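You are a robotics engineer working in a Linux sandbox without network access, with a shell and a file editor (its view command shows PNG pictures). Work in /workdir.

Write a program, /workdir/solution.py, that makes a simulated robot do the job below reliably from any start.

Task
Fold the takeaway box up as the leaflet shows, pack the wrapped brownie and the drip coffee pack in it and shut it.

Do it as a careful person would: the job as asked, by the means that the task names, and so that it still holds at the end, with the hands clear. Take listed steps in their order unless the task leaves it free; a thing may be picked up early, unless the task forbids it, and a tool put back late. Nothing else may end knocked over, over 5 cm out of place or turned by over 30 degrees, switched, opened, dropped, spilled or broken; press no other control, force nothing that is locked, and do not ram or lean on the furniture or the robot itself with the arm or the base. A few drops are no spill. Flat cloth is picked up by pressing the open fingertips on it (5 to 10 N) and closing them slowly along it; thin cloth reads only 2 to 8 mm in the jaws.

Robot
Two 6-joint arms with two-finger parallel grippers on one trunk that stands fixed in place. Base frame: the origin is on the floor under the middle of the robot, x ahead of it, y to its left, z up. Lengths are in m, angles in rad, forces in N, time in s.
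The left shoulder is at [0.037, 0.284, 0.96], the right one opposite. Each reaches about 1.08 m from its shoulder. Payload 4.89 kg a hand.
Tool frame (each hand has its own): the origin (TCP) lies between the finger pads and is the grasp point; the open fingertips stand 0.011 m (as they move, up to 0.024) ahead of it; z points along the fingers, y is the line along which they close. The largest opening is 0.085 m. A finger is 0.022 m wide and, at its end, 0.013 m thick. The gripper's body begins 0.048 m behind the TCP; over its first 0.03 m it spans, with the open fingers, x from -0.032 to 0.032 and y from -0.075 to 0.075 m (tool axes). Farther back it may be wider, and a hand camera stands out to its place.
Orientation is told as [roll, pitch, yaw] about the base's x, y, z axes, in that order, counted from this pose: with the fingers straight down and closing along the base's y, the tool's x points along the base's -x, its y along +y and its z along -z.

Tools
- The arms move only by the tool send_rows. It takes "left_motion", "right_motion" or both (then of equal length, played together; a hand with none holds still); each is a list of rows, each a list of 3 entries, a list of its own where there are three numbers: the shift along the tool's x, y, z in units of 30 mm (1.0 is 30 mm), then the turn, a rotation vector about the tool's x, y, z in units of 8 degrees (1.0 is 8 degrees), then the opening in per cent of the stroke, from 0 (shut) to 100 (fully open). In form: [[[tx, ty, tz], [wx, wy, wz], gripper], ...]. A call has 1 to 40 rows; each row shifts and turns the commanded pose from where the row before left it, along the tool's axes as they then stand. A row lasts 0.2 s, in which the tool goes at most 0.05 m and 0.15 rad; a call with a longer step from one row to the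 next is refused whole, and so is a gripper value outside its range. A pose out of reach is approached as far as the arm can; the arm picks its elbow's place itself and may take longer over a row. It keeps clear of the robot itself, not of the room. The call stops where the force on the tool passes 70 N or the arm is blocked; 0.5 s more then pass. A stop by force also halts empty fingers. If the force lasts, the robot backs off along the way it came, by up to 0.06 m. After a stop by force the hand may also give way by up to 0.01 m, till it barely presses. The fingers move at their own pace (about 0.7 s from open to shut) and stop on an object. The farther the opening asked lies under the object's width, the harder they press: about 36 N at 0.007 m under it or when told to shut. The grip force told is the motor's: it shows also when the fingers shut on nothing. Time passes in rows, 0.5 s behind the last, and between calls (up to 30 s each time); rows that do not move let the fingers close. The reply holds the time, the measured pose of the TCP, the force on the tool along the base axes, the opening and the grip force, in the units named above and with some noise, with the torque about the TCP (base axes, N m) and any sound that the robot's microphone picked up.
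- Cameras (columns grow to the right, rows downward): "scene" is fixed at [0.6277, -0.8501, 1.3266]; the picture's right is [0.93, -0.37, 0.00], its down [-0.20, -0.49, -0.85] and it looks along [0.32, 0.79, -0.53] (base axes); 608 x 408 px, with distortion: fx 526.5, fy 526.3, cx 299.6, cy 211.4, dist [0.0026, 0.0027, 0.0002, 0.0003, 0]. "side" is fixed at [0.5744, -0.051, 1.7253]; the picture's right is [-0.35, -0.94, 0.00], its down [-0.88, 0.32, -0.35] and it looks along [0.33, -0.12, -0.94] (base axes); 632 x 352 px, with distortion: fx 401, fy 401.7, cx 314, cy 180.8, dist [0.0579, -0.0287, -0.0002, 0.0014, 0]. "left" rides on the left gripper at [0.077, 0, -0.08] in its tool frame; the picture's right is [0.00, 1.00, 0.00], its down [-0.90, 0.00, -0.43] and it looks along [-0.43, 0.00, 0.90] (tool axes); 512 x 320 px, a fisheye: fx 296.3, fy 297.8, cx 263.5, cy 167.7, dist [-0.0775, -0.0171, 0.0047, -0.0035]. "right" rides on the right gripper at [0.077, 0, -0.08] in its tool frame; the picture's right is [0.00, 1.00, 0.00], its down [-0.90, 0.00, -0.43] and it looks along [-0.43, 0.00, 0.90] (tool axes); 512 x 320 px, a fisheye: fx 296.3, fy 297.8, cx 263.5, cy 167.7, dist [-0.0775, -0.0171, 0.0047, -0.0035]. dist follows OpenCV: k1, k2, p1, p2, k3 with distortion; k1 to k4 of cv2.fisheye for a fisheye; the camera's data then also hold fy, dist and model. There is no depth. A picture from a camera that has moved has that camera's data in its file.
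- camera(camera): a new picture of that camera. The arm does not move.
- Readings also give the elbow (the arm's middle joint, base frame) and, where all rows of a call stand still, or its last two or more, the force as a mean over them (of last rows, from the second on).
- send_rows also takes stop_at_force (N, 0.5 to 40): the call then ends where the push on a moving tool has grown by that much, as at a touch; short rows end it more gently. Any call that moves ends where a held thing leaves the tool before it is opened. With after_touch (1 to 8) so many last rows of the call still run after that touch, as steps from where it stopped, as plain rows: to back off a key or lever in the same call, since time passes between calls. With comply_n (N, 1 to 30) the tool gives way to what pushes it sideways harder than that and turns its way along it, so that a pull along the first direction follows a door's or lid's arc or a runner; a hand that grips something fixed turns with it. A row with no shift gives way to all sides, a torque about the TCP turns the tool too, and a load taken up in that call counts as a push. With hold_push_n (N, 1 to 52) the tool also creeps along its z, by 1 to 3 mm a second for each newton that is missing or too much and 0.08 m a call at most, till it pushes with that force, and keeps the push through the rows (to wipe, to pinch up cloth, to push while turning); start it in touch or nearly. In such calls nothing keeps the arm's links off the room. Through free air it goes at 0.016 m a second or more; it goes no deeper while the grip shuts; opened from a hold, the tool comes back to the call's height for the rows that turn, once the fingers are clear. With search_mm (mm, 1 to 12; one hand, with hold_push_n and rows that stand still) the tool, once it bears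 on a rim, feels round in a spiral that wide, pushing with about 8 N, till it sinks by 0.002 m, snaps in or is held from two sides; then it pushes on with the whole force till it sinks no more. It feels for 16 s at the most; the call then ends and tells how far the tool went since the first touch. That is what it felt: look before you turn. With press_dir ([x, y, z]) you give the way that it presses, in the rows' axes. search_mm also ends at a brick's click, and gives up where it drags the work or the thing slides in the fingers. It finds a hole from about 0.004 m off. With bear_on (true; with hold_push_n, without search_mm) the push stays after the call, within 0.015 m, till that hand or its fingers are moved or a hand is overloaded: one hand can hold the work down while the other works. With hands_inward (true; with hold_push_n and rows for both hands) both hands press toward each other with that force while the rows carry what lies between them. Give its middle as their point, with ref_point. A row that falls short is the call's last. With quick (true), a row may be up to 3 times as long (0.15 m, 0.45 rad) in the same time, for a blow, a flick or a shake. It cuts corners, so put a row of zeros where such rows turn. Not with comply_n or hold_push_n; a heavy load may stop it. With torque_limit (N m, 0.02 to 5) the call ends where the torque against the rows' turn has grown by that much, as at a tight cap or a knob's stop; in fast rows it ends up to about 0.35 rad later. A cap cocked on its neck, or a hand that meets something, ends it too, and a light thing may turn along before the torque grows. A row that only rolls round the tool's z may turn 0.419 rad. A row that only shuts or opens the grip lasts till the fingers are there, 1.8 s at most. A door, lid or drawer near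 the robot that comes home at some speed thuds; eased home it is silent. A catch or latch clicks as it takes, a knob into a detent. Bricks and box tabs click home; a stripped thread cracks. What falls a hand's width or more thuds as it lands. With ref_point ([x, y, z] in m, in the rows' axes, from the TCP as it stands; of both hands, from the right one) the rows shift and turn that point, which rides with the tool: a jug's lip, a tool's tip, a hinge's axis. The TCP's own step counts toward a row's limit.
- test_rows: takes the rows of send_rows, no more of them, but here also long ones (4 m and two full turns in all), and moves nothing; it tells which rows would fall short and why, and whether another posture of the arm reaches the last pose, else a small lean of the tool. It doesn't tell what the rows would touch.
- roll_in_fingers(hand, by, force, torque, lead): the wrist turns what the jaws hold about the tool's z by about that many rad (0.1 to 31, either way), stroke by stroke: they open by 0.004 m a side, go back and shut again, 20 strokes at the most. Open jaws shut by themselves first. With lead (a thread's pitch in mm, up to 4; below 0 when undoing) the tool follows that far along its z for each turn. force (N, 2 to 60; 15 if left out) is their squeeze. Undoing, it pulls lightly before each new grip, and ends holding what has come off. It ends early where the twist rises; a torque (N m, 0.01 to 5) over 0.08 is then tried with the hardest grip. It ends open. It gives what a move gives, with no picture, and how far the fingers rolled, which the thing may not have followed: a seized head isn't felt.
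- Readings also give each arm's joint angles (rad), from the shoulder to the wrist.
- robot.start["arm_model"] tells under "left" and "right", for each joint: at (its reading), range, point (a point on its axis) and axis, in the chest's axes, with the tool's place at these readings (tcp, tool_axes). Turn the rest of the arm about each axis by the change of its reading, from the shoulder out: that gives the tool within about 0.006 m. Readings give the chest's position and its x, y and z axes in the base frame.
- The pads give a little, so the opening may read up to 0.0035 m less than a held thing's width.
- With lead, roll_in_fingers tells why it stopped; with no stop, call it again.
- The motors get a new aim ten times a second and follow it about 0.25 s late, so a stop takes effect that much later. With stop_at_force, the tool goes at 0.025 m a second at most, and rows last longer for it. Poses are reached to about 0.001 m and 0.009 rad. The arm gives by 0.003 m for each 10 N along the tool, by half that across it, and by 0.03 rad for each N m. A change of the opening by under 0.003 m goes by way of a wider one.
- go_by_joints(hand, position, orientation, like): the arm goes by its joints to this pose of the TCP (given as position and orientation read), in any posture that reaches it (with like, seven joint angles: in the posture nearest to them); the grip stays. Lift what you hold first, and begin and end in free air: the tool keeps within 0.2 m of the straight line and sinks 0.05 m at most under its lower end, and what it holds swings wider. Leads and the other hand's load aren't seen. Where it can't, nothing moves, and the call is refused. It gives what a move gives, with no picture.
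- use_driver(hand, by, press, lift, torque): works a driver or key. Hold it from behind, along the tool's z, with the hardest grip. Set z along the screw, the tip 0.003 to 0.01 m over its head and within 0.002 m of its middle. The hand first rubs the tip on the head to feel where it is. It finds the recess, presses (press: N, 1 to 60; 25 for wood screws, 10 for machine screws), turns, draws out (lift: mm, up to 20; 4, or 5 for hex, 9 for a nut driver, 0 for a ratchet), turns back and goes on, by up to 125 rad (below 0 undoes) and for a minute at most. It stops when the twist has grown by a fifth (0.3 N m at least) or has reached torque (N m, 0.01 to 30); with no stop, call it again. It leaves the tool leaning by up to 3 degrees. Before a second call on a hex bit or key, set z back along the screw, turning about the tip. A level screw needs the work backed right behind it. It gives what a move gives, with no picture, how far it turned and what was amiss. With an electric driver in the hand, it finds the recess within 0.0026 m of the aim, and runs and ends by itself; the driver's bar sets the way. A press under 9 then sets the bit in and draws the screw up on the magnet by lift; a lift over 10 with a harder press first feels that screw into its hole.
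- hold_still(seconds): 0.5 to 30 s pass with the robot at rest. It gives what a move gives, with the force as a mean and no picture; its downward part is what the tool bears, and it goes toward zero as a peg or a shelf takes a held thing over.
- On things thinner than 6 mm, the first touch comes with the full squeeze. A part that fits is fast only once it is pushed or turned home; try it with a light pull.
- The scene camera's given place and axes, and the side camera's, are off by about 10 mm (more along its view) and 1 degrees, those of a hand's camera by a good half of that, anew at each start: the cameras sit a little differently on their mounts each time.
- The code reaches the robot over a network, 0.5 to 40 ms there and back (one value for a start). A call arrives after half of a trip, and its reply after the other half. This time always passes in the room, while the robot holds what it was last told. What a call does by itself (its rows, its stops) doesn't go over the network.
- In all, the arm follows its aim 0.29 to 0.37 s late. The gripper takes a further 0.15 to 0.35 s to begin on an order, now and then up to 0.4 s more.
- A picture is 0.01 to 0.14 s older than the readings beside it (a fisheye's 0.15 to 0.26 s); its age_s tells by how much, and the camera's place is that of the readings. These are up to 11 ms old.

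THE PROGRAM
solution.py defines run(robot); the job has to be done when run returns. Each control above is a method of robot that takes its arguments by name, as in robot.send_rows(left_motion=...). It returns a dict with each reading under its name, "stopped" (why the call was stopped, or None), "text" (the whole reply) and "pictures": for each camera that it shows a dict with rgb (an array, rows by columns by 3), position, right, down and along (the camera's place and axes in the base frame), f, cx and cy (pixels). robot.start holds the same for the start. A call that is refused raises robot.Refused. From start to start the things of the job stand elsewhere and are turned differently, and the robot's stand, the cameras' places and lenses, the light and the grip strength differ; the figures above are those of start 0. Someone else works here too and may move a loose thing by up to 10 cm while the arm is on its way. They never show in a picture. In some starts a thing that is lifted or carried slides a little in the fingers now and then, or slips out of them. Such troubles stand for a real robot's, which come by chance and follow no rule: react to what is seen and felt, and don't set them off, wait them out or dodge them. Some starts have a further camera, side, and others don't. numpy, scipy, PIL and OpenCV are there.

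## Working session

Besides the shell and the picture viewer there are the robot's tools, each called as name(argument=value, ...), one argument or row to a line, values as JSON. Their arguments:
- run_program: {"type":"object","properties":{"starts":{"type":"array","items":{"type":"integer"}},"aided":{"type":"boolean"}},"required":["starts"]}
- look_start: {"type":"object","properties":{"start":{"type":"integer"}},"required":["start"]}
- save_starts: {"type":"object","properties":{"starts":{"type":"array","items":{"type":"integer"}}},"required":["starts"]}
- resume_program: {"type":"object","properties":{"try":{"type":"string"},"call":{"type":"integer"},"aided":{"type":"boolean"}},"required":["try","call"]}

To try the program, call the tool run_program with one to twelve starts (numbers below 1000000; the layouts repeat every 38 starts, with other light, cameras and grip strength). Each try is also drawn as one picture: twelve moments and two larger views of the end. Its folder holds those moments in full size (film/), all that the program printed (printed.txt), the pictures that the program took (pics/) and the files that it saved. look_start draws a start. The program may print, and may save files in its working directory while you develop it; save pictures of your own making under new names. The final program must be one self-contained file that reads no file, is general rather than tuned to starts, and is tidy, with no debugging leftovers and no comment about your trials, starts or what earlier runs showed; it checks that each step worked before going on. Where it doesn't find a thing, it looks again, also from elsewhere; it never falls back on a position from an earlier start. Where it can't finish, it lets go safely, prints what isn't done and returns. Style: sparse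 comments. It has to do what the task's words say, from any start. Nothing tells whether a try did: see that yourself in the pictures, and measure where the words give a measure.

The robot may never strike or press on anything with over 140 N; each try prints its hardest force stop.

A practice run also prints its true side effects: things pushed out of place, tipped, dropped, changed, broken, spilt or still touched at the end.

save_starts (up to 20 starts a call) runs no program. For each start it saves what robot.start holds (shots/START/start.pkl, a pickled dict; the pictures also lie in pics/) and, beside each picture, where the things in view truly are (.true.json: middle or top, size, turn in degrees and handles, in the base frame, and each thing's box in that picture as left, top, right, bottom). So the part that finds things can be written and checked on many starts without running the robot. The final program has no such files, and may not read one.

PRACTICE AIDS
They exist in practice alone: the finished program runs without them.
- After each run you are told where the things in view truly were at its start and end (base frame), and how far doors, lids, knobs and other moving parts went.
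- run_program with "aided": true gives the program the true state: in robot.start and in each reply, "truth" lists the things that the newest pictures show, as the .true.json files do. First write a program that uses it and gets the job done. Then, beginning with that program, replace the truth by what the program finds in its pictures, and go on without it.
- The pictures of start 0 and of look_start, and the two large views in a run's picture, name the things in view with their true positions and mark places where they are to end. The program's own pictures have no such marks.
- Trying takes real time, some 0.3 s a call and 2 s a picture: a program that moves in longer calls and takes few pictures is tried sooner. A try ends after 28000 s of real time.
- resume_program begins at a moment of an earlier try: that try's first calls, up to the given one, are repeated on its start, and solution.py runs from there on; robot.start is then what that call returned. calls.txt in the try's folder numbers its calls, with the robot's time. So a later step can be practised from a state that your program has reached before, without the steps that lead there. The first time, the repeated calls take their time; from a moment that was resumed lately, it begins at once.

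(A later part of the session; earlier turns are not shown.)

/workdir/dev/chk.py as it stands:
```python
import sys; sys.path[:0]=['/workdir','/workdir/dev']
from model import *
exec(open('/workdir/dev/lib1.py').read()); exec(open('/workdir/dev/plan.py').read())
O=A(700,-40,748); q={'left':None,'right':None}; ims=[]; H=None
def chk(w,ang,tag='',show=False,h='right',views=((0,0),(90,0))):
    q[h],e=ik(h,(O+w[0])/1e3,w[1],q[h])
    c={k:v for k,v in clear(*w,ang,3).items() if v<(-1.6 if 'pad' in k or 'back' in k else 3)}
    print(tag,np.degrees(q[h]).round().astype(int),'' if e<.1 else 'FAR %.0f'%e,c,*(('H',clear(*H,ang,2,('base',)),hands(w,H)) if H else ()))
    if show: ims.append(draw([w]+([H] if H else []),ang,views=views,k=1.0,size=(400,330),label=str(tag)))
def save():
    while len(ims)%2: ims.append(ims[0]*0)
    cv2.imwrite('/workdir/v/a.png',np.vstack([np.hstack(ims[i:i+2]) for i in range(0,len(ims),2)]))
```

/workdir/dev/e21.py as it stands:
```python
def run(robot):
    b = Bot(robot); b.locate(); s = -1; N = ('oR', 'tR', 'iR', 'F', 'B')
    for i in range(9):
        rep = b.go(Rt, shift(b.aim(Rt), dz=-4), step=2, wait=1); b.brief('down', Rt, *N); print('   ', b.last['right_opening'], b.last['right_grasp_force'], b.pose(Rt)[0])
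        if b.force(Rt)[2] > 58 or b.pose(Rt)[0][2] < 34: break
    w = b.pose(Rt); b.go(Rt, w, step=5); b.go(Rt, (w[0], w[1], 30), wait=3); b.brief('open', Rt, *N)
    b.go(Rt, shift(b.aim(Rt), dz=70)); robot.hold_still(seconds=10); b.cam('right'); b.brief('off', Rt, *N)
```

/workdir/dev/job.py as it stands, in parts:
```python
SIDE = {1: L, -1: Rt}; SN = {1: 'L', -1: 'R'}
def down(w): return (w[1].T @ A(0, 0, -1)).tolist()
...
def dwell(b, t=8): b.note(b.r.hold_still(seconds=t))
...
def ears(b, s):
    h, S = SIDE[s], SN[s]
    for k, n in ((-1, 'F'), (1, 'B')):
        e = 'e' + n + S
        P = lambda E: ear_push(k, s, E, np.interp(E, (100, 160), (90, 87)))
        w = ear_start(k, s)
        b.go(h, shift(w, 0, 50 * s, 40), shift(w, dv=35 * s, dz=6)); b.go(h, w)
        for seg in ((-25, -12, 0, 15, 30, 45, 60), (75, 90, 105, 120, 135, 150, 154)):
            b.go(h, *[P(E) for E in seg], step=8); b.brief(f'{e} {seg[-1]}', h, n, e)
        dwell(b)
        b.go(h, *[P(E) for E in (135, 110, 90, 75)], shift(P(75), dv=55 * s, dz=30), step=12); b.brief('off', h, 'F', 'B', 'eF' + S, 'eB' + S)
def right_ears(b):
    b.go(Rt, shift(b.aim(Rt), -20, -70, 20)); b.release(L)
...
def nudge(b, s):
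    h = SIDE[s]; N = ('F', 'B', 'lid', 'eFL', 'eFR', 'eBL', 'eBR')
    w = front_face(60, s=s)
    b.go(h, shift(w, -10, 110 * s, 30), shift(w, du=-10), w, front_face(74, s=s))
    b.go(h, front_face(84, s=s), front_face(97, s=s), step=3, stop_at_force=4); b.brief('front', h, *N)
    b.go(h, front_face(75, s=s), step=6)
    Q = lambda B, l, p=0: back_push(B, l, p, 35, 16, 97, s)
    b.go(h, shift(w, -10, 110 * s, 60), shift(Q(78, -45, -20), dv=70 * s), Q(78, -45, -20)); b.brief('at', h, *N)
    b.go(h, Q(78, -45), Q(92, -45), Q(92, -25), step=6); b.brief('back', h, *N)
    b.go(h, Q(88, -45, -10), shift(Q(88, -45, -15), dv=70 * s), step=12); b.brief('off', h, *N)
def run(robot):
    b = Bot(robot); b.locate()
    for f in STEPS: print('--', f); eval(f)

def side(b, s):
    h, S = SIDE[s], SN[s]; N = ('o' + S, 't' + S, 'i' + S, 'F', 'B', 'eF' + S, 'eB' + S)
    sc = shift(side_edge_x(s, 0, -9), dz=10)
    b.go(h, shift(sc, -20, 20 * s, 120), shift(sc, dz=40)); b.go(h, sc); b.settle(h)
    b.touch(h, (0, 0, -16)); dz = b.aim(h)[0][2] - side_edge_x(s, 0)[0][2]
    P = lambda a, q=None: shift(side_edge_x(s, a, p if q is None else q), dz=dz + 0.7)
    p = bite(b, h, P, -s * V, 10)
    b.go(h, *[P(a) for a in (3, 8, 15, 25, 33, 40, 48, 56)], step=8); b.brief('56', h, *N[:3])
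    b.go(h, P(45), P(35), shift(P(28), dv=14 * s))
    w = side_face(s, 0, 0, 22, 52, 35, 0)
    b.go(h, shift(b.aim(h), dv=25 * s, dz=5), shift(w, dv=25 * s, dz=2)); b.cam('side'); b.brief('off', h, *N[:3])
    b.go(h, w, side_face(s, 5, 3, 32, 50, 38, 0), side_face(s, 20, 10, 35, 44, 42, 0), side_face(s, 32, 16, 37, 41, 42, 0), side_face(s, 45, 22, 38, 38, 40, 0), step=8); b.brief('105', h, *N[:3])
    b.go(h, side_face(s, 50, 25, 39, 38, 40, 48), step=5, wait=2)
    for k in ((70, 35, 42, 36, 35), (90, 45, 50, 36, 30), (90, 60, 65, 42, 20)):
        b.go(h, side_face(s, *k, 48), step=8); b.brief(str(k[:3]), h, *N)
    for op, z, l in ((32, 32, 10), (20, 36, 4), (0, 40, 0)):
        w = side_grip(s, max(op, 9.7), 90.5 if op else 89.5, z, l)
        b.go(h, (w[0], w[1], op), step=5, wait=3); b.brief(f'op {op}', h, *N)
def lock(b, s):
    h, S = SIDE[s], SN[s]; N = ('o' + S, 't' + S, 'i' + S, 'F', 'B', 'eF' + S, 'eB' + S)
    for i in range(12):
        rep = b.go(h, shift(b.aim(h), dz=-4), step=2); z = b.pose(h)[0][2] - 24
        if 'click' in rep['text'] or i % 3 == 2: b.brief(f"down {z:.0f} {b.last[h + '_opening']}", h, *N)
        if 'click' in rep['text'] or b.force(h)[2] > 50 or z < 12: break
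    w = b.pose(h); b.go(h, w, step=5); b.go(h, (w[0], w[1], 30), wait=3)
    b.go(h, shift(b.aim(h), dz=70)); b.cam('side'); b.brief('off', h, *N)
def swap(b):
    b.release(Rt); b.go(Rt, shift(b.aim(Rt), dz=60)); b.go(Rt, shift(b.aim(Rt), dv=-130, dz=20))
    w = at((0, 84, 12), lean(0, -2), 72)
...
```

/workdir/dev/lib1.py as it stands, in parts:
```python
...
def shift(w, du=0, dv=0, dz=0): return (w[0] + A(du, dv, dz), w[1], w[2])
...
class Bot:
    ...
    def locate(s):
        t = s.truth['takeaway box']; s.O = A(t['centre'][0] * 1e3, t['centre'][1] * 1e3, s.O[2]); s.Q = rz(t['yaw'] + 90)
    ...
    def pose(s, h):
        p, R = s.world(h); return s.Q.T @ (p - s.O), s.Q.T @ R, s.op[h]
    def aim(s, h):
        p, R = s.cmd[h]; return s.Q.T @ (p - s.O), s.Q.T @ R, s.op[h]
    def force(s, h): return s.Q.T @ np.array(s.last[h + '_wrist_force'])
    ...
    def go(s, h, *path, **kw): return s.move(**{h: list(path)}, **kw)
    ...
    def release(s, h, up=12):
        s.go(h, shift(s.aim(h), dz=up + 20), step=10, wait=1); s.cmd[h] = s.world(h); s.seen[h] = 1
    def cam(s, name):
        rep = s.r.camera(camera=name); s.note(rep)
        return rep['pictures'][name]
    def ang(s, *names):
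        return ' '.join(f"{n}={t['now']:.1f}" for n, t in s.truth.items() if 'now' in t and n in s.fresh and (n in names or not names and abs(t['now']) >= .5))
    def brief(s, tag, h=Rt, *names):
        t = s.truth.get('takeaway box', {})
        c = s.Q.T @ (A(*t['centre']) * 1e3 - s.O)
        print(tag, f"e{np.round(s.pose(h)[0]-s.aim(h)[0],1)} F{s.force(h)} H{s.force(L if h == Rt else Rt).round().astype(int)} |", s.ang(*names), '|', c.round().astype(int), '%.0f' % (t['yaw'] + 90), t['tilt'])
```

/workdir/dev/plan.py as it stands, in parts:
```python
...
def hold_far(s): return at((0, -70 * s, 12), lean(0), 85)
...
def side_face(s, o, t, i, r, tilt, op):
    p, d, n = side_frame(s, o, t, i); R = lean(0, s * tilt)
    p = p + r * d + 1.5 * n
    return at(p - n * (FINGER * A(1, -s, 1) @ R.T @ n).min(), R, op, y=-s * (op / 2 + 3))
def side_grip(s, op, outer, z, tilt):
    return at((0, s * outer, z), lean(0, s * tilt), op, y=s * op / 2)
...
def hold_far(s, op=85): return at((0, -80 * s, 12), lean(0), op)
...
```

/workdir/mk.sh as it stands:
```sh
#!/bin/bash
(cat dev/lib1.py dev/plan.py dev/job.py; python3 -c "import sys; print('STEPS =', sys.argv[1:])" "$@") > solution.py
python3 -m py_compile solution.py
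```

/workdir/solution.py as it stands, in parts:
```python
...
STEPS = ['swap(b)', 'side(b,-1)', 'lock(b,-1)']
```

resume_program(
  try="045_start2",
  call=134,
  aided=true,
)

```text
start 2: the program ran to its end; ended at 354 s after 44 calls; force stops 0; side effects: takeaway box is still touched; takeaway box left side is still touched; picture: runs/046_start2/film.png
truly, at the start (base frame, m): takeaway box middle [0.75, -0.04, 0.749], turned -90.0 degrees; wrapped brownie middle [0.855, 0.251, 0.756], turned 109.0 degrees; takeaway box inside top [0.754, -0.04, 0.751], turned -90.0 degrees; drip coffee pack middle [0.904, -0.25, 0.756], turned -167.0 degrees; takeaway box left inner wall middle [0.75, 0.141, 0.749], turned to -0.0 degrees (shut 90.0, open 0.0); takeaway box left wall top middle [0.75, 0.11, 0.749], turned to -0.0 degrees (shut 90.0, open 0.0); takeaway box left front ear middle [0.679, 0.064, 0.749], turned to -0.0 degrees (shut 90.0, open 0.0); takeaway box right inner wall middle [0.75, -0.221, 0.749], turned to -0.0 degrees (shut 90.0, open 0.0); takeaway box left outer wall middle [0.75, 0.078, 0.749], turned to 0.0 degrees (shut 90.0, open 0.0); takeaway box right front ear middle [0.679, -0.144, 0.749], turned to -0.0 degrees (shut 90.0, open 0.0); takeaway box right wall top middle [0.75, -0.19, 0.749], turned to -0.0 degrees (shut 90.0, open 0.0); takeaway box right outer wall middle [0.75, -0.158, 0.749], turned to 0.0 degrees (shut 90.0, open 0.0); takeaway box left back ear middle [0.821, 0.064, 0.749], turned to 0.0 degrees (shut 90.0, open 0.0); takeaway box right back ear middle [0.821, -0.144, 0.749], turned to 0.0 degrees (shut 90.0, open 0.0); takeaway box front wall middle [0.677, -0.04, 0.749], turned to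 0.0 degrees (shut 90.0, open 0.0); takeaway box left lid wing middle [0.894, 0.058, 0.749], turned to 0.0 degrees (shut 90.0, open 0.0)
truly, at the end (base frame, m): takeaway box middle [0.697, -0.046, 0.749], turned -87.0 degrees; wrapped brownie middle [0.856, 0.252, 0.756], turned 109.0 degrees; takeaway box inside top [0.701, -0.046, 0.751], turned -87.0 degrees; drip coffee pack middle [0.904, -0.249, 0.756], turned -167.0 degrees; takeaway box left back ear middle [0.717, 0.042, 0.776], turned to 84.0 degrees (shut 90.0, open 0.0); takeaway box left front ear middle [0.661, 0.048, 0.778], turned to 56.2 degrees (shut 90.0, open 0.0); takeaway box left outer wall middle [0.691, 0.071, 0.749], turned to -0.0 degrees (shut 90.0, open 0.0); takeaway box right inner wall middle [0.702, -0.143, 0.809], turned to 77.8 degrees (shut 90.0, open 0.0); takeaway box right wall top middle [0.704, -0.17, 0.799], turned to 35.7 degrees (shut 90.0, open 0.0); takeaway box right lid wing middle [0.773, -0.14, 0.838], turned to 0.1 degrees (shut 90.0, open 0.0); takeaway box left wall top middle [0.689, 0.104, 0.749], turned to 0.7 degrees (shut 90.0, open 0.0); takeaway box right back ear middle [0.726, -0.13, 0.776], turned to 89.2 degrees (shut 90.0, open 0.0); takeaway box right front ear middle [0.674, -0.133, 0.778], turned to 87.8 degrees (shut 90.0, open 0.0); takeaway box right outer wall middle [0.703, -0.152, 0.772], turned to 51.9 degrees (shut 90.0, open 0.0); takeaway box back wall middle [0.74, -0.044, 0.779], turned to 91.4 degrees (shut 90.0, open 0.0); takeaway box front wall middle [0.651, -0.049, 0.778], turned to 84.9 degrees (shut 90.0, open 0.0)
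truly, parts that move: takeaway box left inner wall turns from 90 (shut) to 0 (open) degrees: -0 at the start, -0 to -0 on the way, 0 at the end; takeaway box left wall top turns from 90 (shut) to 0 (open) degrees: -0 at the start, -0 to 0.7 on the way, 0.7 at the end; takeaway box left front ear turns from 90 (shut) to 0 (open) degrees: -0 at the start, -39 to 96.7 on the way, 56.2 at the end; takeaway box right inner wall turns from 90 (shut) to 0 (open) degrees: -0 at the start, -0 to 139 on the way, 77.8 at the end; takeaway box left outer wall turns from 90 (shut) to 0 (open) degrees: 0 at the start, -0.1 to 0.2 on the way, -0 at the end; takeaway box right front ear turns from 90 (shut) to 0 (open) degrees: -0 at the start, -0 to 94.3 on the way, 87.8 at the end; takeaway box right wall top turns from 90 (shut) to 0 (open) degrees: -0 at the start, -0 to 68.3 on the way, 35.7 at the end; takeaway box right outer wall turns from 90 (shut) to 0 (open) degrees: 0 at the start, -0.1 to 90.6 on the way, 51.9 at the end
-- swap(b)
   (false loss) stopped in row 5 (right hand): the
held e[0. 0. 0.] F[-1.2  1.2 35.6] H[ 0 -1  0] | tR=0.7 wL=1.3 B=92.2 F=84.3 eFL=56.3 eBL=84.0 lid=-43.7 tL=0.5 | [0 0 1] 3 0
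[  2.4  -5.2 -11.4]
-- side(b,-1)
   bite 3.5 11.6
56 e[-0.1 -2.7  0.5] F[ 0.1 -5.2  5.1] H[-1  0 35] | oR=-0.1 tR=11.3 iR=43.6 | [1 0 1] 3 0
off e[-0.  -0.5  0.2] F[ 0.3 -0.2 -0.4] H[ 0  1 34] | oR=0.4 tR=1.0 iR=18.3 | [1 0 1] 3 0
105 e[-0.1 -1.1 -0.5] F[ 0.4 -0.9  0.4] H[-1  0 36] | oR=43.6 tR=14.0 iR=47.8 | [1 0 1] 3 0
(70, 35, 42) e[-0.2  0.3  0. ] F[-0.3 -0.1  0.9] H[-1  0 35] | eBR=91.7 eFR=94.1 oR=80.0 tR=12.7 B=92.1 F=84.3 iR=49.8 | [1 0 1] 3 0
(90, 45, 50) e[-0.3 -0.7 -0.7] F[1.4 0.1 1.1] H[-2  0 36] | eBR=91.7 eFR=94.1 oR=90.1 tR=14.4 B=92.1 F=84.3 iR=82.1 | [1 0 1] 3 0
(90, 60, 65) e[-0.1 -0.  -0.9] F[0.6 0.3 2. ] H[-1  2 36] | eBR=91.7 eFR=94.1 oR=89.2 tR=12.0 B=91.7 F=84.3 iR=112.9 | [1 0 1] 3 0
op 32 e[ 0.  -0.2 -0.6] F[-0.7 -0.8 -1.1] H[-2  0 35] | eBR=91.7 eFR=88.8 oR=87.2 tR=9.8 B=91.7 F=84.2 iR=127.4 | [1 0 1] 3 0
op 20 e[0.  0.3 0.2] F[-0.1  2.4  1.1] H[ 0 -1 36] | eBR=89.9 eFR=89.7 oR=90.3 tR=11.4 B=91.7 F=84.5 iR=139.0 | [1 0 1] 3 0
op 0 e[-0.1  2.4 -0.3] F[1.7 8.9 0.4] H[ 0  0 37] | eBR=90.3 eFR=89.9 oR=90.5 tR=24.2 B=91.7 F=84.6 iR=135.5 | [1 0 1] 3 0
-- lock(b,-1)
down 37 0.0103 e[-0.   0.   9.1] F[-3.3  0.5 22.1] H[ 0  0 34] | eBR=90.2 eFR=90.0 oR=90.6 tR=48.9 B=91.6 F=84.7 iR=126.2 | [1 0 1] 3 0
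down 34 0.0092 e[ 0.6 -0.5 17.9] F[-8.6 -1.9 39. ] H[ 2 -1 34] | eBR=89.9 eFR=89.9 oR=90.4 tR=60.2 B=91.5 F=84.8 iR=119.4 | [1 0 1] 3 0
down 23 0.0092 e[ 2.4 -0.4 19.1] F[-1.9 -3.7 37.9] H[ 2  0 33] | eBR=89.8 eFR=89.8 oR=90.4 tR=62.9 B=91.5 F=84.8 iR=116.8 | [1 0 1] 3 0
down 10 0.0092 e[ 3.7 -0.6 18.3] F[-2.5 -4.3 39.3] H[ 1  0 34] | eBR=89.5 eFR=89.5 oR=90.1 tR=67.9 B=91.5 F=84.9 iR=112.1 | [1 0 1] 3 0
off e[-0.5  0.1  0.5] F[ 0.3  0.5 -0.2] H[ 0  0 34] | eBR=89.2 eFR=87.8 oR=51.9 tR=35.7 B=91.4 F=84.9 iR=77.8 | [1 0 1] 3 0
```

```bash
cd /workdir; python - <<'E'
s=open('dev/job.py').read()
a=s.index("    for k in ((70, 35, 42, 36, 35)"); e=s.index("def lock")
s=s[:a]+'''    for seg in (((72, 12, 38, 30, 40), (90, 8, 32, 16, 40)), ((90, 35, 35, 11, 38), (90, 65, 35, 11, 30)), ((90, 95, 38, 12, 20), (90, 108, 40, 14, 16)), None, ((90, 88, 48, 26, 16), (90, 80, 58, 32, 14))):
        if seg is None: dwell(b, 5); continue
        b.go(h, *[side_face(s, *k, 48) for k in seg], step=6); b.brief(str(seg[-1][:3]), h, *N[:3])
    for op, z, l in ((32, 32, 10), (20, 36, 4), (0, 40, 0)):
        w = side_grip(s, max(op, 9.7), 90.5 if op else 89.5, z, l)
        b.go(h, (w[0], w[1], op), step=5, wait=3); b.brief(f'op {op}', h, *N[:3])
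'''+s[e:]
s=s.replace("step=8); b.brief(f'{e} {seg[-1]}', h, n, e)","step=8)")
s=s.replace("; b.brief('front', h, *N)","").replace("; b.brief('at', h, *N)","").replace("; b.brief('back', h, *N)","").replace("; b.brief('56', h, *N[:3])","")
s=s.replace("'F', 'B', 'eF' + S, 'eB' + S)\n    for i in range(12)","'F', 'B')\n    for i in range(12)")
open('dev/job.py','w').write(s)
E
cat > /tmp/c1.py <<'E'
exec(open('/workdir/dev/chk.py').read())
H=hold_far(1)
for k in ((50,25,39,38,40),(72, 12, 38, 30, 40), (90, 8, 32, 16, 40),(90, 35, 35, 11, 38), (90, 65, 35, 11, 30),(90, 95, 38, 12, 20), (90, 108, 40, 14, 16),(90, 88, 48, 26, 16), (90, 80, 58, 32, 14)):
    ang={'B':91,'lid':-45,'F':91,'eFL':90,'eFR':90,'eBL':90,'eBR':90,'oL':k[0],'tL':k[1],'iL':k[2]}
    chk(side_face(1,*k,48),ang,k,k[1] in(8,35,95,80),h='left',views=((0,0),))
while len(ims)%4: ims.append(ims[0]*0)
cv2.imwrite('/workdir/v/a.png',np.hstack(ims))
E
python /tmp/c1.py;./mk.sh 'left_ears(b)' 'nudge(b,1)' 'side(b,1)' 'lock(b,1)' 'swap(b)' 'side(b,-1)' 'lock(b,-1)'
```

```text
(50, 25, 39, 38, 40) [  2  39  96 136  50   3]  {} H {} (114.2, 'cpl+')
(72, 12, 38, 30, 40) [  4  39  95 137  50   5]  {} H {} (92.7, 'cpl+')
(90, 8, 32, 16, 40) [  5  41  94 139  50   7]  {} H {} (78.1, 'cpl+')
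(90, 35, 35, 11, 38) [  6  41  94 140  52   8]  {} H {} (73.0, 'fol+')
(90, 65, 35, 11, 30) [  9  41  91 137  60  10]  {} H {} (63.5, 'cpl+')
(90, 95, 38, 12, 20) [ 12  41  88 134  70  13]  {} H {} (55.7, 'cpl+')
(90, 108, 40, 14, 16) [ 13  42  87 132  74  14]  {} H {} (52.1, 'cpl+')
(90, 88, 48, 26, 16) [ 14  42  86 132  75  15]  {} H {} (41.5, 'cpl+')
(90, 80, 58, 32, 14) [ 15  43  85 132  77  16]  {} H {} (35.4, 'cpl+')
```

View /workdir/v/a.png

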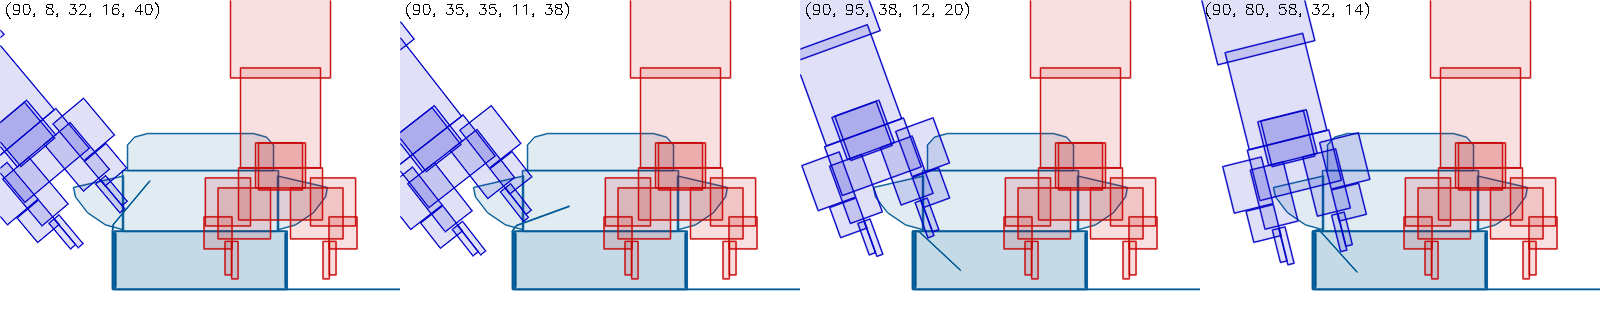

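resume_program(
  try="043_start2",
  call=79,
  aided=true,
)

```text
start 2: the program ran to its end; ended at 372 s after 102 calls; force stops 0; side effects: takeaway box is still touched; takeaway box left inner is still touched; picture: runs/047_start2/film.png
truly, at the start (base frame, m): takeaway box middle [0.75, -0.04, 0.749], turned -90.0 degrees; wrapped brownie middle [0.855, 0.251, 0.756], turned 109.0 degrees; takeaway box inside top [0.754, -0.04, 0.751], turned -90.0 degrees; drip coffee pack middle [0.904, -0.25, 0.756], turned -167.0 degrees; takeaway box left inner wall middle [0.75, 0.141, 0.749], turned to -0.0 degrees (shut 90.0, open 0.0); takeaway box left wall top middle [0.75, 0.11, 0.749], turned to -0.0 degrees (shut 90.0, open 0.0); takeaway box left front ear middle [0.679, 0.064, 0.749], turned to -0.0 degrees (shut 90.0, open 0.0); takeaway box right inner wall middle [0.75, -0.221, 0.749], turned to -0.0 degrees (shut 90.0, open 0.0); takeaway box left outer wall middle [0.75, 0.078, 0.749], turned to 0.0 degrees (shut 90.0, open 0.0); takeaway box right front ear middle [0.679, -0.144, 0.749], turned to -0.0 degrees (shut 90.0, open 0.0); takeaway box right wall top middle [0.75, -0.19, 0.749], turned to -0.0 degrees (shut 90.0, open 0.0); takeaway box right outer wall middle [0.75, -0.158, 0.749], turned to 0.0 degrees (shut 90.0, open 0.0); takeaway box left back ear middle [0.821, 0.064, 0.749], turned to 0.0 degrees (shut 90.0, open 0.0); takeaway box right back ear middle [0.821, -0.144, 0.749], turned to 0.0 degrees (shut 90.0, open 0.0); takeaway box front wall middle [0.677, -0.04, 0.749], turned to 0.0 degrees (shut 90.0, open 0.0); takeaway box left lid wing middle [0.894, 0.058, 0.749], turned to 0.0 degrees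 (shut 90.0, open 0.0)
truly, at the end (base frame, m): takeaway box middle [0.701, -0.049, 0.749], turned -87.0 degrees; wrapped brownie middle [0.855, 0.251, 0.756], turned 109.0 degrees; takeaway box inside top [0.705, -0.049, 0.751], turned -87.0 degrees; drip coffee pack middle [0.904, -0.25, 0.756], turned -167.0 degrees; takeaway box left back ear middle [0.721, 0.037, 0.776], turned to 88.1 degrees (shut 90.0, open 0.0); takeaway box left front ear middle [0.673, 0.035, 0.776], turned to 88.7 degrees (shut 90.0, open 0.0); takeaway box left outer wall middle [0.695, 0.068, 0.749], turned to -0.2 degrees (shut 90.0, open 0.0); takeaway box left inner wall middle [0.695, 0.075, 0.752], turned to 154.0 degrees (shut 90.0, open 0.0); takeaway box left wall top middle [0.694, 0.1, 0.751], turned to 26.0 degrees (shut 90.0, open 0.0); takeaway box right inner wall middle [0.707, -0.173, 0.82], turned to 68.8 degrees (shut 90.0, open 0.0); takeaway box right lid wing middle [0.776, -0.143, 0.838], turned to 0.1 degrees (shut 90.0, open 0.0); takeaway box left lid wing middle [0.766, 0.052, 0.839], turned to 1.3 degrees (shut 90.0, open 0.0); takeaway box front wall middle [0.658, -0.052, 0.778], turned to 92.1 degrees (shut 90.0, open 0.0); takeaway box back wall middle [0.744, -0.047, 0.779], turned to 92.0 degrees (shut 90.0, open 0.0); takeaway box right wall top middle [0.708, -0.182, 0.792], turned to 1.3 degrees (shut 90.0, open 0.0); takeaway box right front ear middle [0.681, -0.134, 0.776], turned to 94.3 degrees (shut 90.0, open 0.0)
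truly, parts that move: takeaway box left inner wall turns from 90 (shut) to 0 (open) degrees: -0 at the start, -0 to 154 on the way, 154 at the end; takeaway box left wall top turns from 90 (shut) to 0 (open) degrees: -0 at the start, -2.9 to 68.3 on the way, 26 at the end; takeaway box left front ear turns from 90 (shut) to 0 (open) degrees: -0 at the start, -39 to 153.1 on the way, 88.7 at the end; takeaway box right inner wall turns from 90 (shut) to 0 (open) degrees: -0 at the start, -0.1 to 116.9 on the way, 68.8 at the end; takeaway box left outer wall turns from 90 (shut) to 0 (open) degrees: 0 at the start, -0.2 to 90.6 on the way, -0.2 at the end; takeaway box right front ear turns from 90 (shut) to 0 (open) degrees: -0 at the start, -0 to 115.6 on the way, 94.3 at the end; takeaway box right wall top turns from 90 (shut) to 0 (open) degrees: -0 at the start, -0.1 to 13.3 on the way, 1.3 at the end; takeaway box right outer wall turns from 90 (shut) to 0 (open) degrees: 0 at the start, -0.1 to 79.2 on the way, 79.2 at the end
 65, 35) e[ 0.1  0.4 -0.8] F[0.6 0.6 2.1] H[ 0  0 36] | oL=74.9 tL=13.1 iL=97.3 | [ 0 -1  1] 2 0
(90, 108, 40) e[ 0.5 -1.5  7.4] F[-0.6  0.7 15.9] H[ 2 -1 35] | oL=75.5 tL=10.6 iL=109.9 | [ 0 -1  1] 2 0
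(90, 80, 58) e[ 0.8 -4.8  9.5] F[ 1.5 -8.4 17.8] H[ 2 -1 35] | oL=77.6 tL=8.1 iL=113.5 | [ 0 -1  1] 2 0
op 32 e[ 0.5 -0.   6.7] F[ 1.7  4.2 13.7] H[ 1 -1 35] | oL=79.8 tL=-2.9 iL=124.4 | [ 0 -1  1] 2 0
op 20 e[ 0.5 -3.   7.7] F[-2.5 -1.2 16.3] H[ 2 -1 35] | oL=81.3 tL=0.7 iL=123.0 | [ 0 -1  1] 2 0
op 0 e[ 0.9 -2.1 10.7] F[-4.7  1.3 23.8] H[ 2 -1 34] | oL=82.6 tL=1.0 iL=124.2 | [ 0 -1  1] 2 0
-- lock(b,1)
   (false loss) stopped in row 2 (left hand): the 
down 33 0.0105 e[ 0.1 -1.2  4.9] F[-0.6 -5.5 10.2] H[ 1  0 36] | oL=90.6 tL=47.5 B=91.6 F=91.6 iL=127.2 | [0 0 1] 2 0
down 31 0.0093 e[ 0.4 -0.1 15.5] F[-6.3  1.7 31.2] H[ 3  0 34] | oL=90.5 tL=59.2 B=91.5 F=91.5 iL=120.3 | [0 0 1] 2 0
down 23 0.0093 e[ 1.9 -0.1 19.3] F[-4.3  4.5 38.3] H[ 2  0 34] | oL=90.4 tL=62.4 B=91.5 F=91.5 iL=117.3 | [0 0 1] 2 0
down 11 0.0093 e[ 3.1 -0.1 19.5] F[-2.7  0.3 38.2] H[ 2 -1 35] | oL=90.1 tL=67.7 B=91.5 F=91.5 iL=112.3 | [ 0 -1  1] 2 0
off e[ 0.3 -0.7 -0. ] F[ 0.6 -0.9  0.4] H[ 2 -1 35] | oL=51.8 tL=36.0 B=91.4 F=91.5 iL=76.0 | [0 0 1] 2 0
-- swap(b)
held e[0. 0. 0.] F[ 0.1  0.8 33.6] H[ 0  0 -1] | eBL=88.1 eFL=88.7 tL=26.1 B=91.1 F=91.4 iL=153.9 wL=1.3 | [0 0 1] 2 0
[-0.2 11.2 -8.9]
-- side(b,-1)
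   bite 6 15.4
off e[ 0.2 -0.3 -0. ] F[ 0.9 -0.2 -0.2] H[ 0  3 34] | iR=22.6 tR=0.8 oR=-0.0 | [0 2 1] 3 0
105 e[-1.5 -0.9  0.5] F[ 0.7 -1.8  1.1] H[ 0  1 34] | iR=54.2 tR=13.3 oR=39.4 | [0 1 1] 3 0
(90, 8, 32) e[ 0.3 -0.4  0.1] F[-0.1 -0.7  1.2] H[ 0  2 34] | iR=73.7 tR=13.1 oR=65.9 | [0 1 1] 2 0
(90, 65, 35) e[ 0.2 -0.5 -0.2] F[ 0.2 -0.2  1.9] H[-1  2 34] | iR=100.7 tR=12.1 oR=66.2 | [0 1 1] 2 0
(90, 108, 40) e[0.1 1.7 9.7] F[-3.9 -0.6 20.8] H[ 1  0 34] | iR=107.9 tR=10.9 oR=66.3 | [0 1 1] 3 0
(90, 80, 58) e[ 0.4  1.6 12.3] F[-3.3  0.1 28.2] H[ 1  1 33] | iR=115.0 tR=3.1 oR=68.0 | [1 1 1] 3 0
op 32 e[ 0.2 -2.3  9.1] F[ -0.1 -10.   19.9] H[ 0  2 33] | iR=116.9 tR=1.6 oR=73.7 | [1 2 1] 3 0
op 20 e[0.4 1.  9.2] F[-3.9 -1.8 21.5] H[ 1  2 33] | iR=115.1 tR=4.0 oR=74.4 | [1 2 1] 3 0
op 0 e[ 0.3 -0.5 13.1] F[-7.1 -4.6 30.4] H[ 2  3 33] | iR=115.1 tR=4.1 oR=74.9 | [1 2 1] 3 0
-- lock(b,-1)
down 52 0.0378 e[ 0.9  0.7 24.1] F[-8.4 -3.2 51.5] H[ 2  4 34] | iR=115.5 tR=4.1 oR=76.1 | [1 2 1] 3 0
off e[-0.3  2.5 -0.1] F[-0.2 -0.4  0. ] H[-2  3 37] | iR=68.8 tR=1.3 B=92.0 F=92.1 | [1 2 1] 3 0
```

```bash
cd /workdir; python - <<'E'
s=open('dev/job.py').read()
a=s.index("    b.go(h, w, side_face(s, 5, 3"); e=s.index("    for op, z, l in ((32")
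s=s[:a]+'''    for seg in (((0, 0, 22, 52, 35, 0), (8, 2, 26, 50, 38, 0), (22, 3, 26, 48, 42, 0), (40, 3, 26, 46, 44, 0)), ((60, 3, 26, 46, 44, 0), (75, 3, 26, 46, 42, 0), (91, 3, 26, 46, 38, 0)),
                ((84, 0, 22, 40, 36, 0), (84, 0, 22, 10, 36, 0)), ((88, 0, 22, 10, 36, 48), (88, 0, 22, 10, 36, 48)), ((90, 35, 28, 10, 36, 48), (90, 65, 30, 10, 30, 48)),
                ((90, 95, 32, 11, 20, 48), (90, 108, 36, 12, 16, 48)), None, ((90, 88, 48, 20, 16, 48), (90, 80, 58, 32, 14, 48))):
        if seg is None: dwell(b, 5); continue
        b.go(h, *[side_face(s, *k) for k in seg], step=6); b.brief(str(seg[-1][:4]), h, *N[:3])
'''+s[e:]
s=s.replace("    w = b.pose(h); b.go(h, w, step=5); b.go(h, (w[0], w[1], 30), wait=3)","    ok = 'click' in rep['text']\n    w = b.pose(h); b.go(h, w, step=5); b.go(h, (w[0], w[1], 30), wait=3)")
s=s.replace("b.cam('side'); b.brief('off', h, *N)\n\ndef swap","b.cam('side'); b.brief('off', h, *N)\ndef swap").replace("b.cam('side'); b.brief('off', h, *N)\ndef swap","b.cam('side'); b.brief('off', h, *N); return ok\ndef swap")
s=s.replace("    for f in STEPS: print('--', f); eval(f)","    for f in STEPS:\n        print('--', f)\n        if eval(f) is False: break")
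s=s.replace("""print(tag, f"e{np.round""","""print(tag, f"e{np.round""")
open('dev/job.py','w').write(s)
s=open('dev/lib1.py').read()
a=s.index("        print(tag, f\"e{np")
s=s[:a]+'''        I = lambda v: '(' + ','.join(str(int(x)) for x in np.round(v)) + ')'
        print(tag, f"e{I(s.pose(h)[0]-s.aim(h)[0])} F{I(s.force(h))} H{s.force(L if h == Rt else Rt)[2]:.0f}", s.ang(*names), I(c[:2]), '%.0f' % (t['yaw'] + 90), t['tilt'] or '')
'''
s=s.replace("{t['now']:.1f}","{t['now']:.0f}")
open('dev/lib1.py','w').write(s)
E
./mk.sh 'left_ears(b)' 'nudge(b,1)' 'side(b,1)' 'lock(b,1)' 'swap(b)' 'side(b,-1)' 'lock(b,-1)'
```

```text
(no output)
```

resume_program(
  try="043_start2",
  call=79,
  aided=true,
)

```text
start 2: the program ran to its end; ended at 377 s after 106 calls; force stops 0; side effects: takeaway box is still touched; takeaway box left roll is still touched; box board is still touched; picture: runs/048_start2/film.png
truly, at the start (base frame, m): takeaway box middle [0.75, -0.04, 0.749], turned -90.0 degrees; wrapped brownie middle [0.855, 0.251, 0.756], turned 109.0 degrees; takeaway box inside top [0.754, -0.04, 0.751], turned -90.0 degrees; drip coffee pack middle [0.904, -0.25, 0.756], turned -167.0 degrees; takeaway box left inner wall middle [0.75, 0.141, 0.749], turned to -0.0 degrees (shut 90.0, open 0.0); takeaway box left wall top middle [0.75, 0.11, 0.749], turned to -0.0 degrees (shut 90.0, open 0.0); takeaway box left front ear middle [0.679, 0.064, 0.749], turned to -0.0 degrees (shut 90.0, open 0.0); takeaway box right inner wall middle [0.75, -0.221, 0.749], turned to -0.0 degrees (shut 90.0, open 0.0); takeaway box left outer wall middle [0.75, 0.078, 0.749], turned to 0.0 degrees (shut 90.0, open 0.0); takeaway box right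 front ear middle [0.679, -0.144, 0.749], turned to -0.0 degrees (shut 90.0, open 0.0); takeaway box right wall top middle [0.75, -0.19, 0.749], turned to -0.0 degrees (shut 90.0, open 0.0); takeaway box right outer wall middle [0.75, -0.158, 0.749], turned to 0.0 degrees (shut 90.0, open 0.0); takeaway box left back ear middle [0.821, 0.064, 0.749], turned to 0.0 degrees (shut 90.0, open 0.0); takeaway box right back ear middle [0.821, -0.144, 0.749], turned to 0.0 degrees (shut 90.0, open 0.0); takeaway box front wall middle [0.677, -0.04, 0.749], turned to 0.0 degrees (shut 90.0, open 0.0); takeaway box left lid wing middle [0.894, 0.058, 0.749], turned to 0.0 degrees (shut 90.0, open 0.0)
truly, at the end (base frame, m): takeaway box middle [0.697, -0.03, 0.749], turned -88.0 degrees; wrapped brownie middle [0.855, 0.251, 0.756], turned 109.0 degrees; takeaway box inside top [0.701, -0.03, 0.751], turned -88.0 degrees; drip coffee pack middle [0.904, -0.25, 0.756], turned -167.0 degrees; takeaway box left inner wall middle [0.695, 0.051, 0.78], turned to 91.4 degrees (shut 90.0, open 0.0); takeaway box left outer wall middle [0.695, 0.058, 0.779], turned to 89.9 degrees (shut 90.0, open 0.0); takeaway box left back ear middle [0.719, 0.055, 0.776], turned to 90.7 degrees (shut 90.0, open 0.0); takeaway box left front ear middle [0.67, 0.054, 0.776], turned to 90.2 degrees (shut 90.0, open 0.0); takeaway box left wall top middle [0.695, 0.055, 0.808], turned to 87.9 degrees (shut 90.0, open 0.0); takeaway box right lid wing middle [0.772, -0.126, 0.838], turned to 0.1 degrees (shut 90.0, open 0.0); takeaway box right back ear middle [0.724, -0.115, 0.776], turned to 87.1 degrees (shut 90.0, open 0.0); takeaway box right front ear middle [0.675, -0.117, 0.776], turned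 to 87.1 degrees (shut 90.0, open 0.0); takeaway box back wall middle [0.741, -0.029, 0.779], turned to 91.3 degrees (shut 90.0, open 0.0); takeaway box front wall middle [0.654, -0.032, 0.778], turned to 91.3 degrees (shut 90.0, open 0.0); takeaway box right outer wall middle [0.701, -0.148, 0.75], turned to 0.5 degrees (shut 90.0, open 0.0); takeaway box left lid wing middle [0.766, 0.069, 0.838], turned to 1.2 degrees (shut 90.0, open 0.0)
truly, parts that move: takeaway box left inner wall turns from 90 (shut) to 0 (open) degrees: -0 at the start, -0 to 110.3 on the way, 91.4 at the end; takeaway box left wall top turns from 90 (shut) to 0 (open) degrees: -0 at the start, -0 to 89.7 on the way, 87.9 at the end; takeaway box left front ear turns from 90 (shut) to 0 (open) degrees: -0 at the start, -39 to 152.6 on the way, 90.2 at the end; takeaway box right inner wall turns from 90 (shut) to 0 (open) degrees: -0 at the start, -0 to 41.6 on the way, 16.3 at the end; takeaway box left outer wall turns from 90 (shut) to 0 (open) degrees: 0 at the start, 0 to 90.5 on the way, 89.9 at the end; takeaway box right front ear turns from 90 (shut) to 0 (open) degrees: -0 at the start, -0 to 94.3 on the way, 87.1 at the end; takeaway box right wall top turns from 90 (shut) to 0 (open) degrees: -0 at the start, -0.1 to 8.6 on the way, -0.1 at the end; takeaway box right outer wall turns from 90 (shut) to 0 (open) degrees: 0 at the start, -0.1 to 0.5 on the way, 0.5 at the end
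-- left_ears(b)
swap e(0,0,0) F(0,-1,1) H-1 tL=1 B=84 F=86 eBR=92 lid=-45 eFR=94 (-1,0) 2 
off e(0,1,0) F(0,0,0) H34 eFL=90 B=84 F=85 (0,0) 2 
off e(0,0,0) F(1,0,-1) H34 eBL=91 B=86 F=85 (0,0) 2 
-- nudge(b,1)
off e(0,0,0) F(0,0,1) H34 eBL=91 B=93 F=93 eBR=92 lid=-43 eFR=94 (0,0) 2 
-- side(b,1)
   bite 6 16.4
off e(1,-1,0) F(0,0,0) H33 oL=0 tL=1 iL=18 (1,-1) 2 
(40, 3, 26, 46) e(1,0,0) F(-1,0,0) H34 oL=36 tL=7 iL=28 (0,-1) 2 
(91, 3, 26, 46) e(0,-1,0) F(0,0,1) H34 oL=89 tL=6 iL=27 (0,-1) 2 
(84, 0, 22, 10) e(1,0,1) F(-1,1,0) H34 oL=82 tL=4 iL=23 (0,-1) 2 
(88, 0, 22, 10) e(0,0,0) F(0,0,0) H34 oL=87 tL=3 iL=22 (0,-1) 2 
(90, 65, 30, 10) e(0,-1,2) F(-2,2,4) H34 oL=90 tL=50 iL=33 (0,-1) 2 
(90, 108, 36, 12) e(0,-1,3) F(1,0,5) H32 oL=87 tL=86 iL=43 (0,-1) 2 
(90, 80, 58, 32) e(-1,-1,1) F(1,-1,1) H33 oL=87 tL=90 iL=42 (0,-1) 2 
op 32 e(1,0,0) F(1,-1,1) H34 oL=88 tL=89 iL=47 (0,-1) 2 
op 20 e(1,0,0) F(0,0,1) H35 oL=88 tL=87 iL=66 (0,0) 2 
op 0 e(0,0,0) F(1,-2,2) H34 oL=89 tL=72 iL=102 (0,0) 2 
-- lock(b,1)
down 40 0.0092 e(0,0,12) F(-7,0,26) H34 oL=90 tL=70 B=91 F=91 iL=110 (0,0) 2 
   > heard: click
down 38 0.0095 e(0,0,14) F(-8,4,32) H35 oL=90 tL=80 B=91 F=91 iL=100 (0,0) 2 
off e(0,1,0) F(-1,0,0) H36 oL=90 tL=80 B=91 F=91 iL=99 (0,0) 2 
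-- swap(b)
held e(0,0,0) F(2,0,35) H-1 oL=90 eBL=90 eFL=90 tR=1 tL=81 B=91 F=91 iL=98 wL=1 lid=-44 (0,0) 2 
[  2.5  -5.  -14.2]
-- side(b,-1)
   bite 11 7.5
off e(0,0,0) F(0,1,-1) H35 iR=17 tR=1 oR=0 (0,8) 2 
(40, 3, 26, 46) e(0,0,0) F(0,0,0) H34 iR=16 tR=-0 oR=0 (0,8) 2 
(91, 3, 26, 46) e(0,0,0) F(0,0,0) H32  (0,8) 2 
(84, 0, 22, 10) e(0,0,0) F(0,1,0) H33 tR=-0 oR=0 (0,8) 2 
(88, 0, 22, 10) e(-1,1,0) F(0,0,0) H34 iR=16 tR=-0 oR=0 (0,8) 2 
(90, 65, 30, 10) e(0,-1,0) F(0,0,0) H34 tR=-0 oR=0 (0,8) 2 
(90, 108, 36, 12) e(1,0,0) F(1,1,0) H34 tR=-0 oR=0 (0,8) 2 
(90, 80, 58, 32) e(0,0,0) F(1,0,0) H34 tR=-0 oR=0 (0,8) 2 
op 32 e(0,0,0) F(1,1,-1) H34 tR=-0 oR=0 (0,8) 2 
op 20 e(0,0,0) F(0,0,0) H34 tR=-0 oR=0 (0,8) 2 
op 0 e(1,1,0) F(0,3,0) H32 tR=-0 oR=0 (-1,7) 2 
-- lock(b,-1)
down 40 0.0043 e(0,2,12) F(-4,4,23) H35 tR=-0 oR=0 B=91 F=91 (0,7) 2 
down 32 0.0034 e(2,4,16) F(-7,7,35) H33 tR=-0 oR=0 B=91 F=91 (0,7) 2 
down 22 0.0034 e(3,4,18) F(-1,8,35) H35 tR=-0 oR=0 B=91 F=91 (0,7) 2 
down 10 0.0034 e(3,4,18) F(0,8,34) H33 tR=-0 oR=0 B=91 F=91 (0,7) 2 
off e(1,0,0) F(0,0,-1) H36 oR=0 B=91 F=91 (-1,7) 2
```

```bash
cd /workdir; python - <<'E'
s=open('dev/job.py').read()
s=s[:s.index("def swap")]
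s=s.replace("b.go(h, *[side_face(s, *k) for k in seg], step=6); b.brief(str(seg[-1][:4]), h, *N[:3])","b.go(h, *[side_face(s, *k) for k in seg], step=6)\n        if seg[-1][1] in (0, 108): b.brief(str(seg[-1][:4]), h, *N[:3])")
s=s.replace("step=5, wait=3); b.brief(f'op {op}', h, *N[:3])","step=5, wait=3)\n    b.brief('pinch', h, *N[:3])")
s+='''def grip_wall(b, s, push=12):
    h = SIDE[s]; w = side_grip(s, 9.7, 89.5, 14, 0); o = lambda w, op: (w[0], w[1], op)
    b.go(h, o(shift(w, dz=70), 30)); b.go(h, o(w, 30), step=12); b.go(h, o(w, 0), wait=4); w = b.aim(h)
    b.go(h, w, wait=3, hold_push_n=push, bear_on=True, press_dir=down(w)); b.brief('grip', h); print(b.last[h + '_opening'])
def swap(b):
    b.release(Rt); b.go(Rt, shift(b.aim(Rt), dz=60)); b.go(Rt, shift(b.aim(Rt), dv=-130, dz=20))
    grip_wall(b, 1); b.locate()
def park(b):
    b.go(Rt, shift(b.aim(Rt), dv=-80, dz=60)); b.cam('scene'); b.cam('right'); b.brief('end')
'''
open('dev/job.py','w').write(s)
E
./mk.sh 'left_ears(b)' 'nudge(b,1)' 'side(b,1)' 'lock(b,1)' 'swap(b)' 'side(b,-1)' 'lock(b,-1)' 'park(b)'
```

```text
(no output)
```

resume_program(
  try="043_start2",
  call=79,
  aided=true,
)

```text
start 2: the program ran to its end; ended at 306 s after 66 calls; force stops 0; side effects: takeaway box is still touched; takeaway box right side is still touched; picture: runs/049_start2/film.png
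truly, at the start (base frame, m): takeaway box middle [0.75, -0.04, 0.749], turned -90.0 degrees; wrapped brownie middle [0.855, 0.251, 0.756], turned 109.0 degrees; takeaway box inside top [0.754, -0.04, 0.751], turned -90.0 degrees; drip coffee pack middle [0.904, -0.25, 0.756], turned -167.0 degrees; takeaway box left inner wall middle [0.75, 0.141, 0.749], turned to -0.0 degrees (shut 90.0, open 0.0); takeaway box left wall top middle [0.75, 0.11, 0.749], turned to -0.0 degrees (shut 90.0, open 0.0); takeaway box left front ear middle [0.679, 0.064, 0.749], turned to -0.0 degrees (shut 90.0, open 0.0); takeaway box right inner wall middle [0.75, -0.221, 0.749], turned to -0.0 degrees (shut 90.0, open 0.0); takeaway box left outer wall middle [0.75, 0.078, 0.749], turned to 0.0 degrees (shut 90.0, open 0.0); takeaway box right front ear middle [0.679, -0.144, 0.749], turned to -0.0 degrees (shut 90.0, open 0.0); takeaway box right wall top middle [0.75, -0.19, 0.749], turned to -0.0 degrees (shut 90.0, open 0.0); takeaway box right outer wall middle [0.75, -0.158, 0.749], turned to 0.0 degrees (shut 90.0, open 0.0); takeaway box left back ear middle [0.821, 0.064, 0.749], turned to 0.0 degrees (shut 90.0, open 0.0); takeaway box right back ear middle [0.821, -0.144, 0.749], turned to 0.0 degrees (shut 90.0, open 0.0); takeaway box front wall middle [0.677, -0.04, 0.749], turned to 0.0 degrees (shut 90.0, open 0.0); takeaway box left lid wing middle [0.894, 0.058, 0.749], turned to 0.0 degrees (shut 90.0, open 0.0)
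truly, at the end (base frame, m): takeaway box middle [0.7, -0.04, 0.749], turned -88.0 degrees; wrapped brownie middle [0.855, 0.251, 0.756], turned 109.0 degrees; takeaway box inside top [0.704, -0.04, 0.751], turned -88.0 degrees; drip coffee pack middle [0.904, -0.25, 0.756], turned -167.0 degrees; takeaway box right back ear middle [0.726, -0.124, 0.776], turned to 91.8 degrees (shut 90.0, open 0.0); takeaway box right front ear middle [0.678, -0.124, 0.776], turned to 94.2 degrees (shut 90.0, open 0.0); takeaway box right outer wall middle [0.703, -0.158, 0.749], turned to -0.1 degrees (shut 90.0, open 0.0); takeaway box left lid wing middle [0.766, 0.059, 0.839], turned to 1.3 degrees (shut 90.0, open 0.0); takeaway box right wall top middle [0.704, -0.19, 0.749], turned to 0.7 degrees (shut 90.0, open 0.0); takeaway box left back ear middle [0.721, 0.045, 0.776], turned to 90.4 degrees (shut 90.0, open 0.0); takeaway box left front ear middle [0.674, 0.044, 0.776], turned to 90.7 degrees (shut 90.0, open 0.0); takeaway box back wall middle [0.742, -0.039, 0.779], turned to 93.0 degrees (shut 90.0, open 0.0); takeaway box front wall middle [0.657, -0.041, 0.778], turned to 93.2 degrees (shut 90.0, open 0.0); takeaway box right inner wall middle [0.705, -0.221, 0.75], turned to 0.0 degrees (shut 90.0, open 0.0); takeaway box right lid wing middle [0.771, -0.136, 0.838], turned to 0.1 degrees (shut 90.0, open 0.0); takeaway box left outer wall middle [0.696, 0.077, 0.753], turned to 6.4 degrees (shut 90.0, open 0.0)
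truly, parts that move: takeaway box left inner wall turns from 90 (shut) to 0 (open) degrees: -0 at the start, -0 to 45.6 on the way, 17.9 at the end; takeaway box left wall top turns from 90 (shut) to 0 (open) degrees: -0 at the start, -1.1 to 10.2 on the way, -1.1 at the end; takeaway box left front ear turns from 90 (shut) to 0 (open) degrees: -0 at the start, -39 to 153.7 on the way, 90.7 at the end; takeaway box right inner wall turns from 90 (shut) to 0 (open) degrees: -0 at the start, -0 to -0 on the way, 0 at the end; takeaway box left outer wall turns from 90 (shut) to 0 (open) degrees: 0 at the start, -0.1 to 6.4 on the way, 6.4 at the end; takeaway box right front ear turns from 90 (shut) to 0 (open) degrees: -0 at the start, -0 to 94.3 on the way, 94.2 at the end; takeaway box right wall top turns from 90 (shut) to 0 (open) degrees: -0 at the start, -0 to 0.7 on the way, 0.7 at the end; takeaway box right outer wall turns from 90 (shut) to 0 (open) degrees: 0 at the start, -0.1 to 0 on the way, -0.1 at the end
-- left_ears(b)
swap e(0,1,0) F(0,-1,1) H-1 tL=1 B=84 F=86 eBR=92 lid=-45 eFR=94 (-2,1) 2 
off e(0,0,-1) F(0,-1,0) H33 eFL=91 B=84 F=86 (0,0) 2 
off e(0,0,0) F(0,-1,0) H33 eBL=90 B=86 F=86 (0,0) 2 
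-- nudge(b,1)
off e(0,0,0) F(0,-1,1) H34 eBL=90 B=93 F=93 eBR=92 lid=-43 eFR=94 (0,0) 2 
-- side(b,1)
   bite 6 16.0
off e(1,-1,0) F(0,0,0) H34 oL=1 tL=1 iL=19 (0,-1) 2 
(84, 0, 22, 10) e(0,0,1) F(0,0,0) H34 oL=6 tL=-1 iL=18 (0,-1) 2 
(88, 0, 22, 10) e(0,1,0) F(1,0,0) H33 oL=6 tL=-1 iL=18 (0,-1) 2 
(90, 108, 36, 12) e(0,0,0) F(-1,1,0) H34 oL=6 tL=-1 iL=18 (0,-1) 2 
pinch e(0,0,-1) F(-2,-3,-1) H35 oL=6 tL=-1 (0,-1) 2 
-- lock(b,1)
down 39 0.0032 e(0,0,11) F(-7,1,22) H35 oL=6 tL=-1 B=93 F=93 (0,-1) 2 
down 33 0.0032 e(2,-1,17) F(-5,0,35) H34 oL=6 tL=-1 B=93 F=93 (0,-1) 2 
down 22 0.0032 e(3,-1,18) F(-1,2,34) H35 oL=6 tL=-1 B=93 F=93 iL=18 (1,-1) 2 
down 9 0.0032 e(3,-1,17) F(-3,0,35) H34 oL=6 tL=-1 B=93 F=93 iL=18 (1,-1) 2 
off e(0,-1,0) F(-1,0,-1) H34 oL=6 B=93 F=93 (1,-1) 2
```

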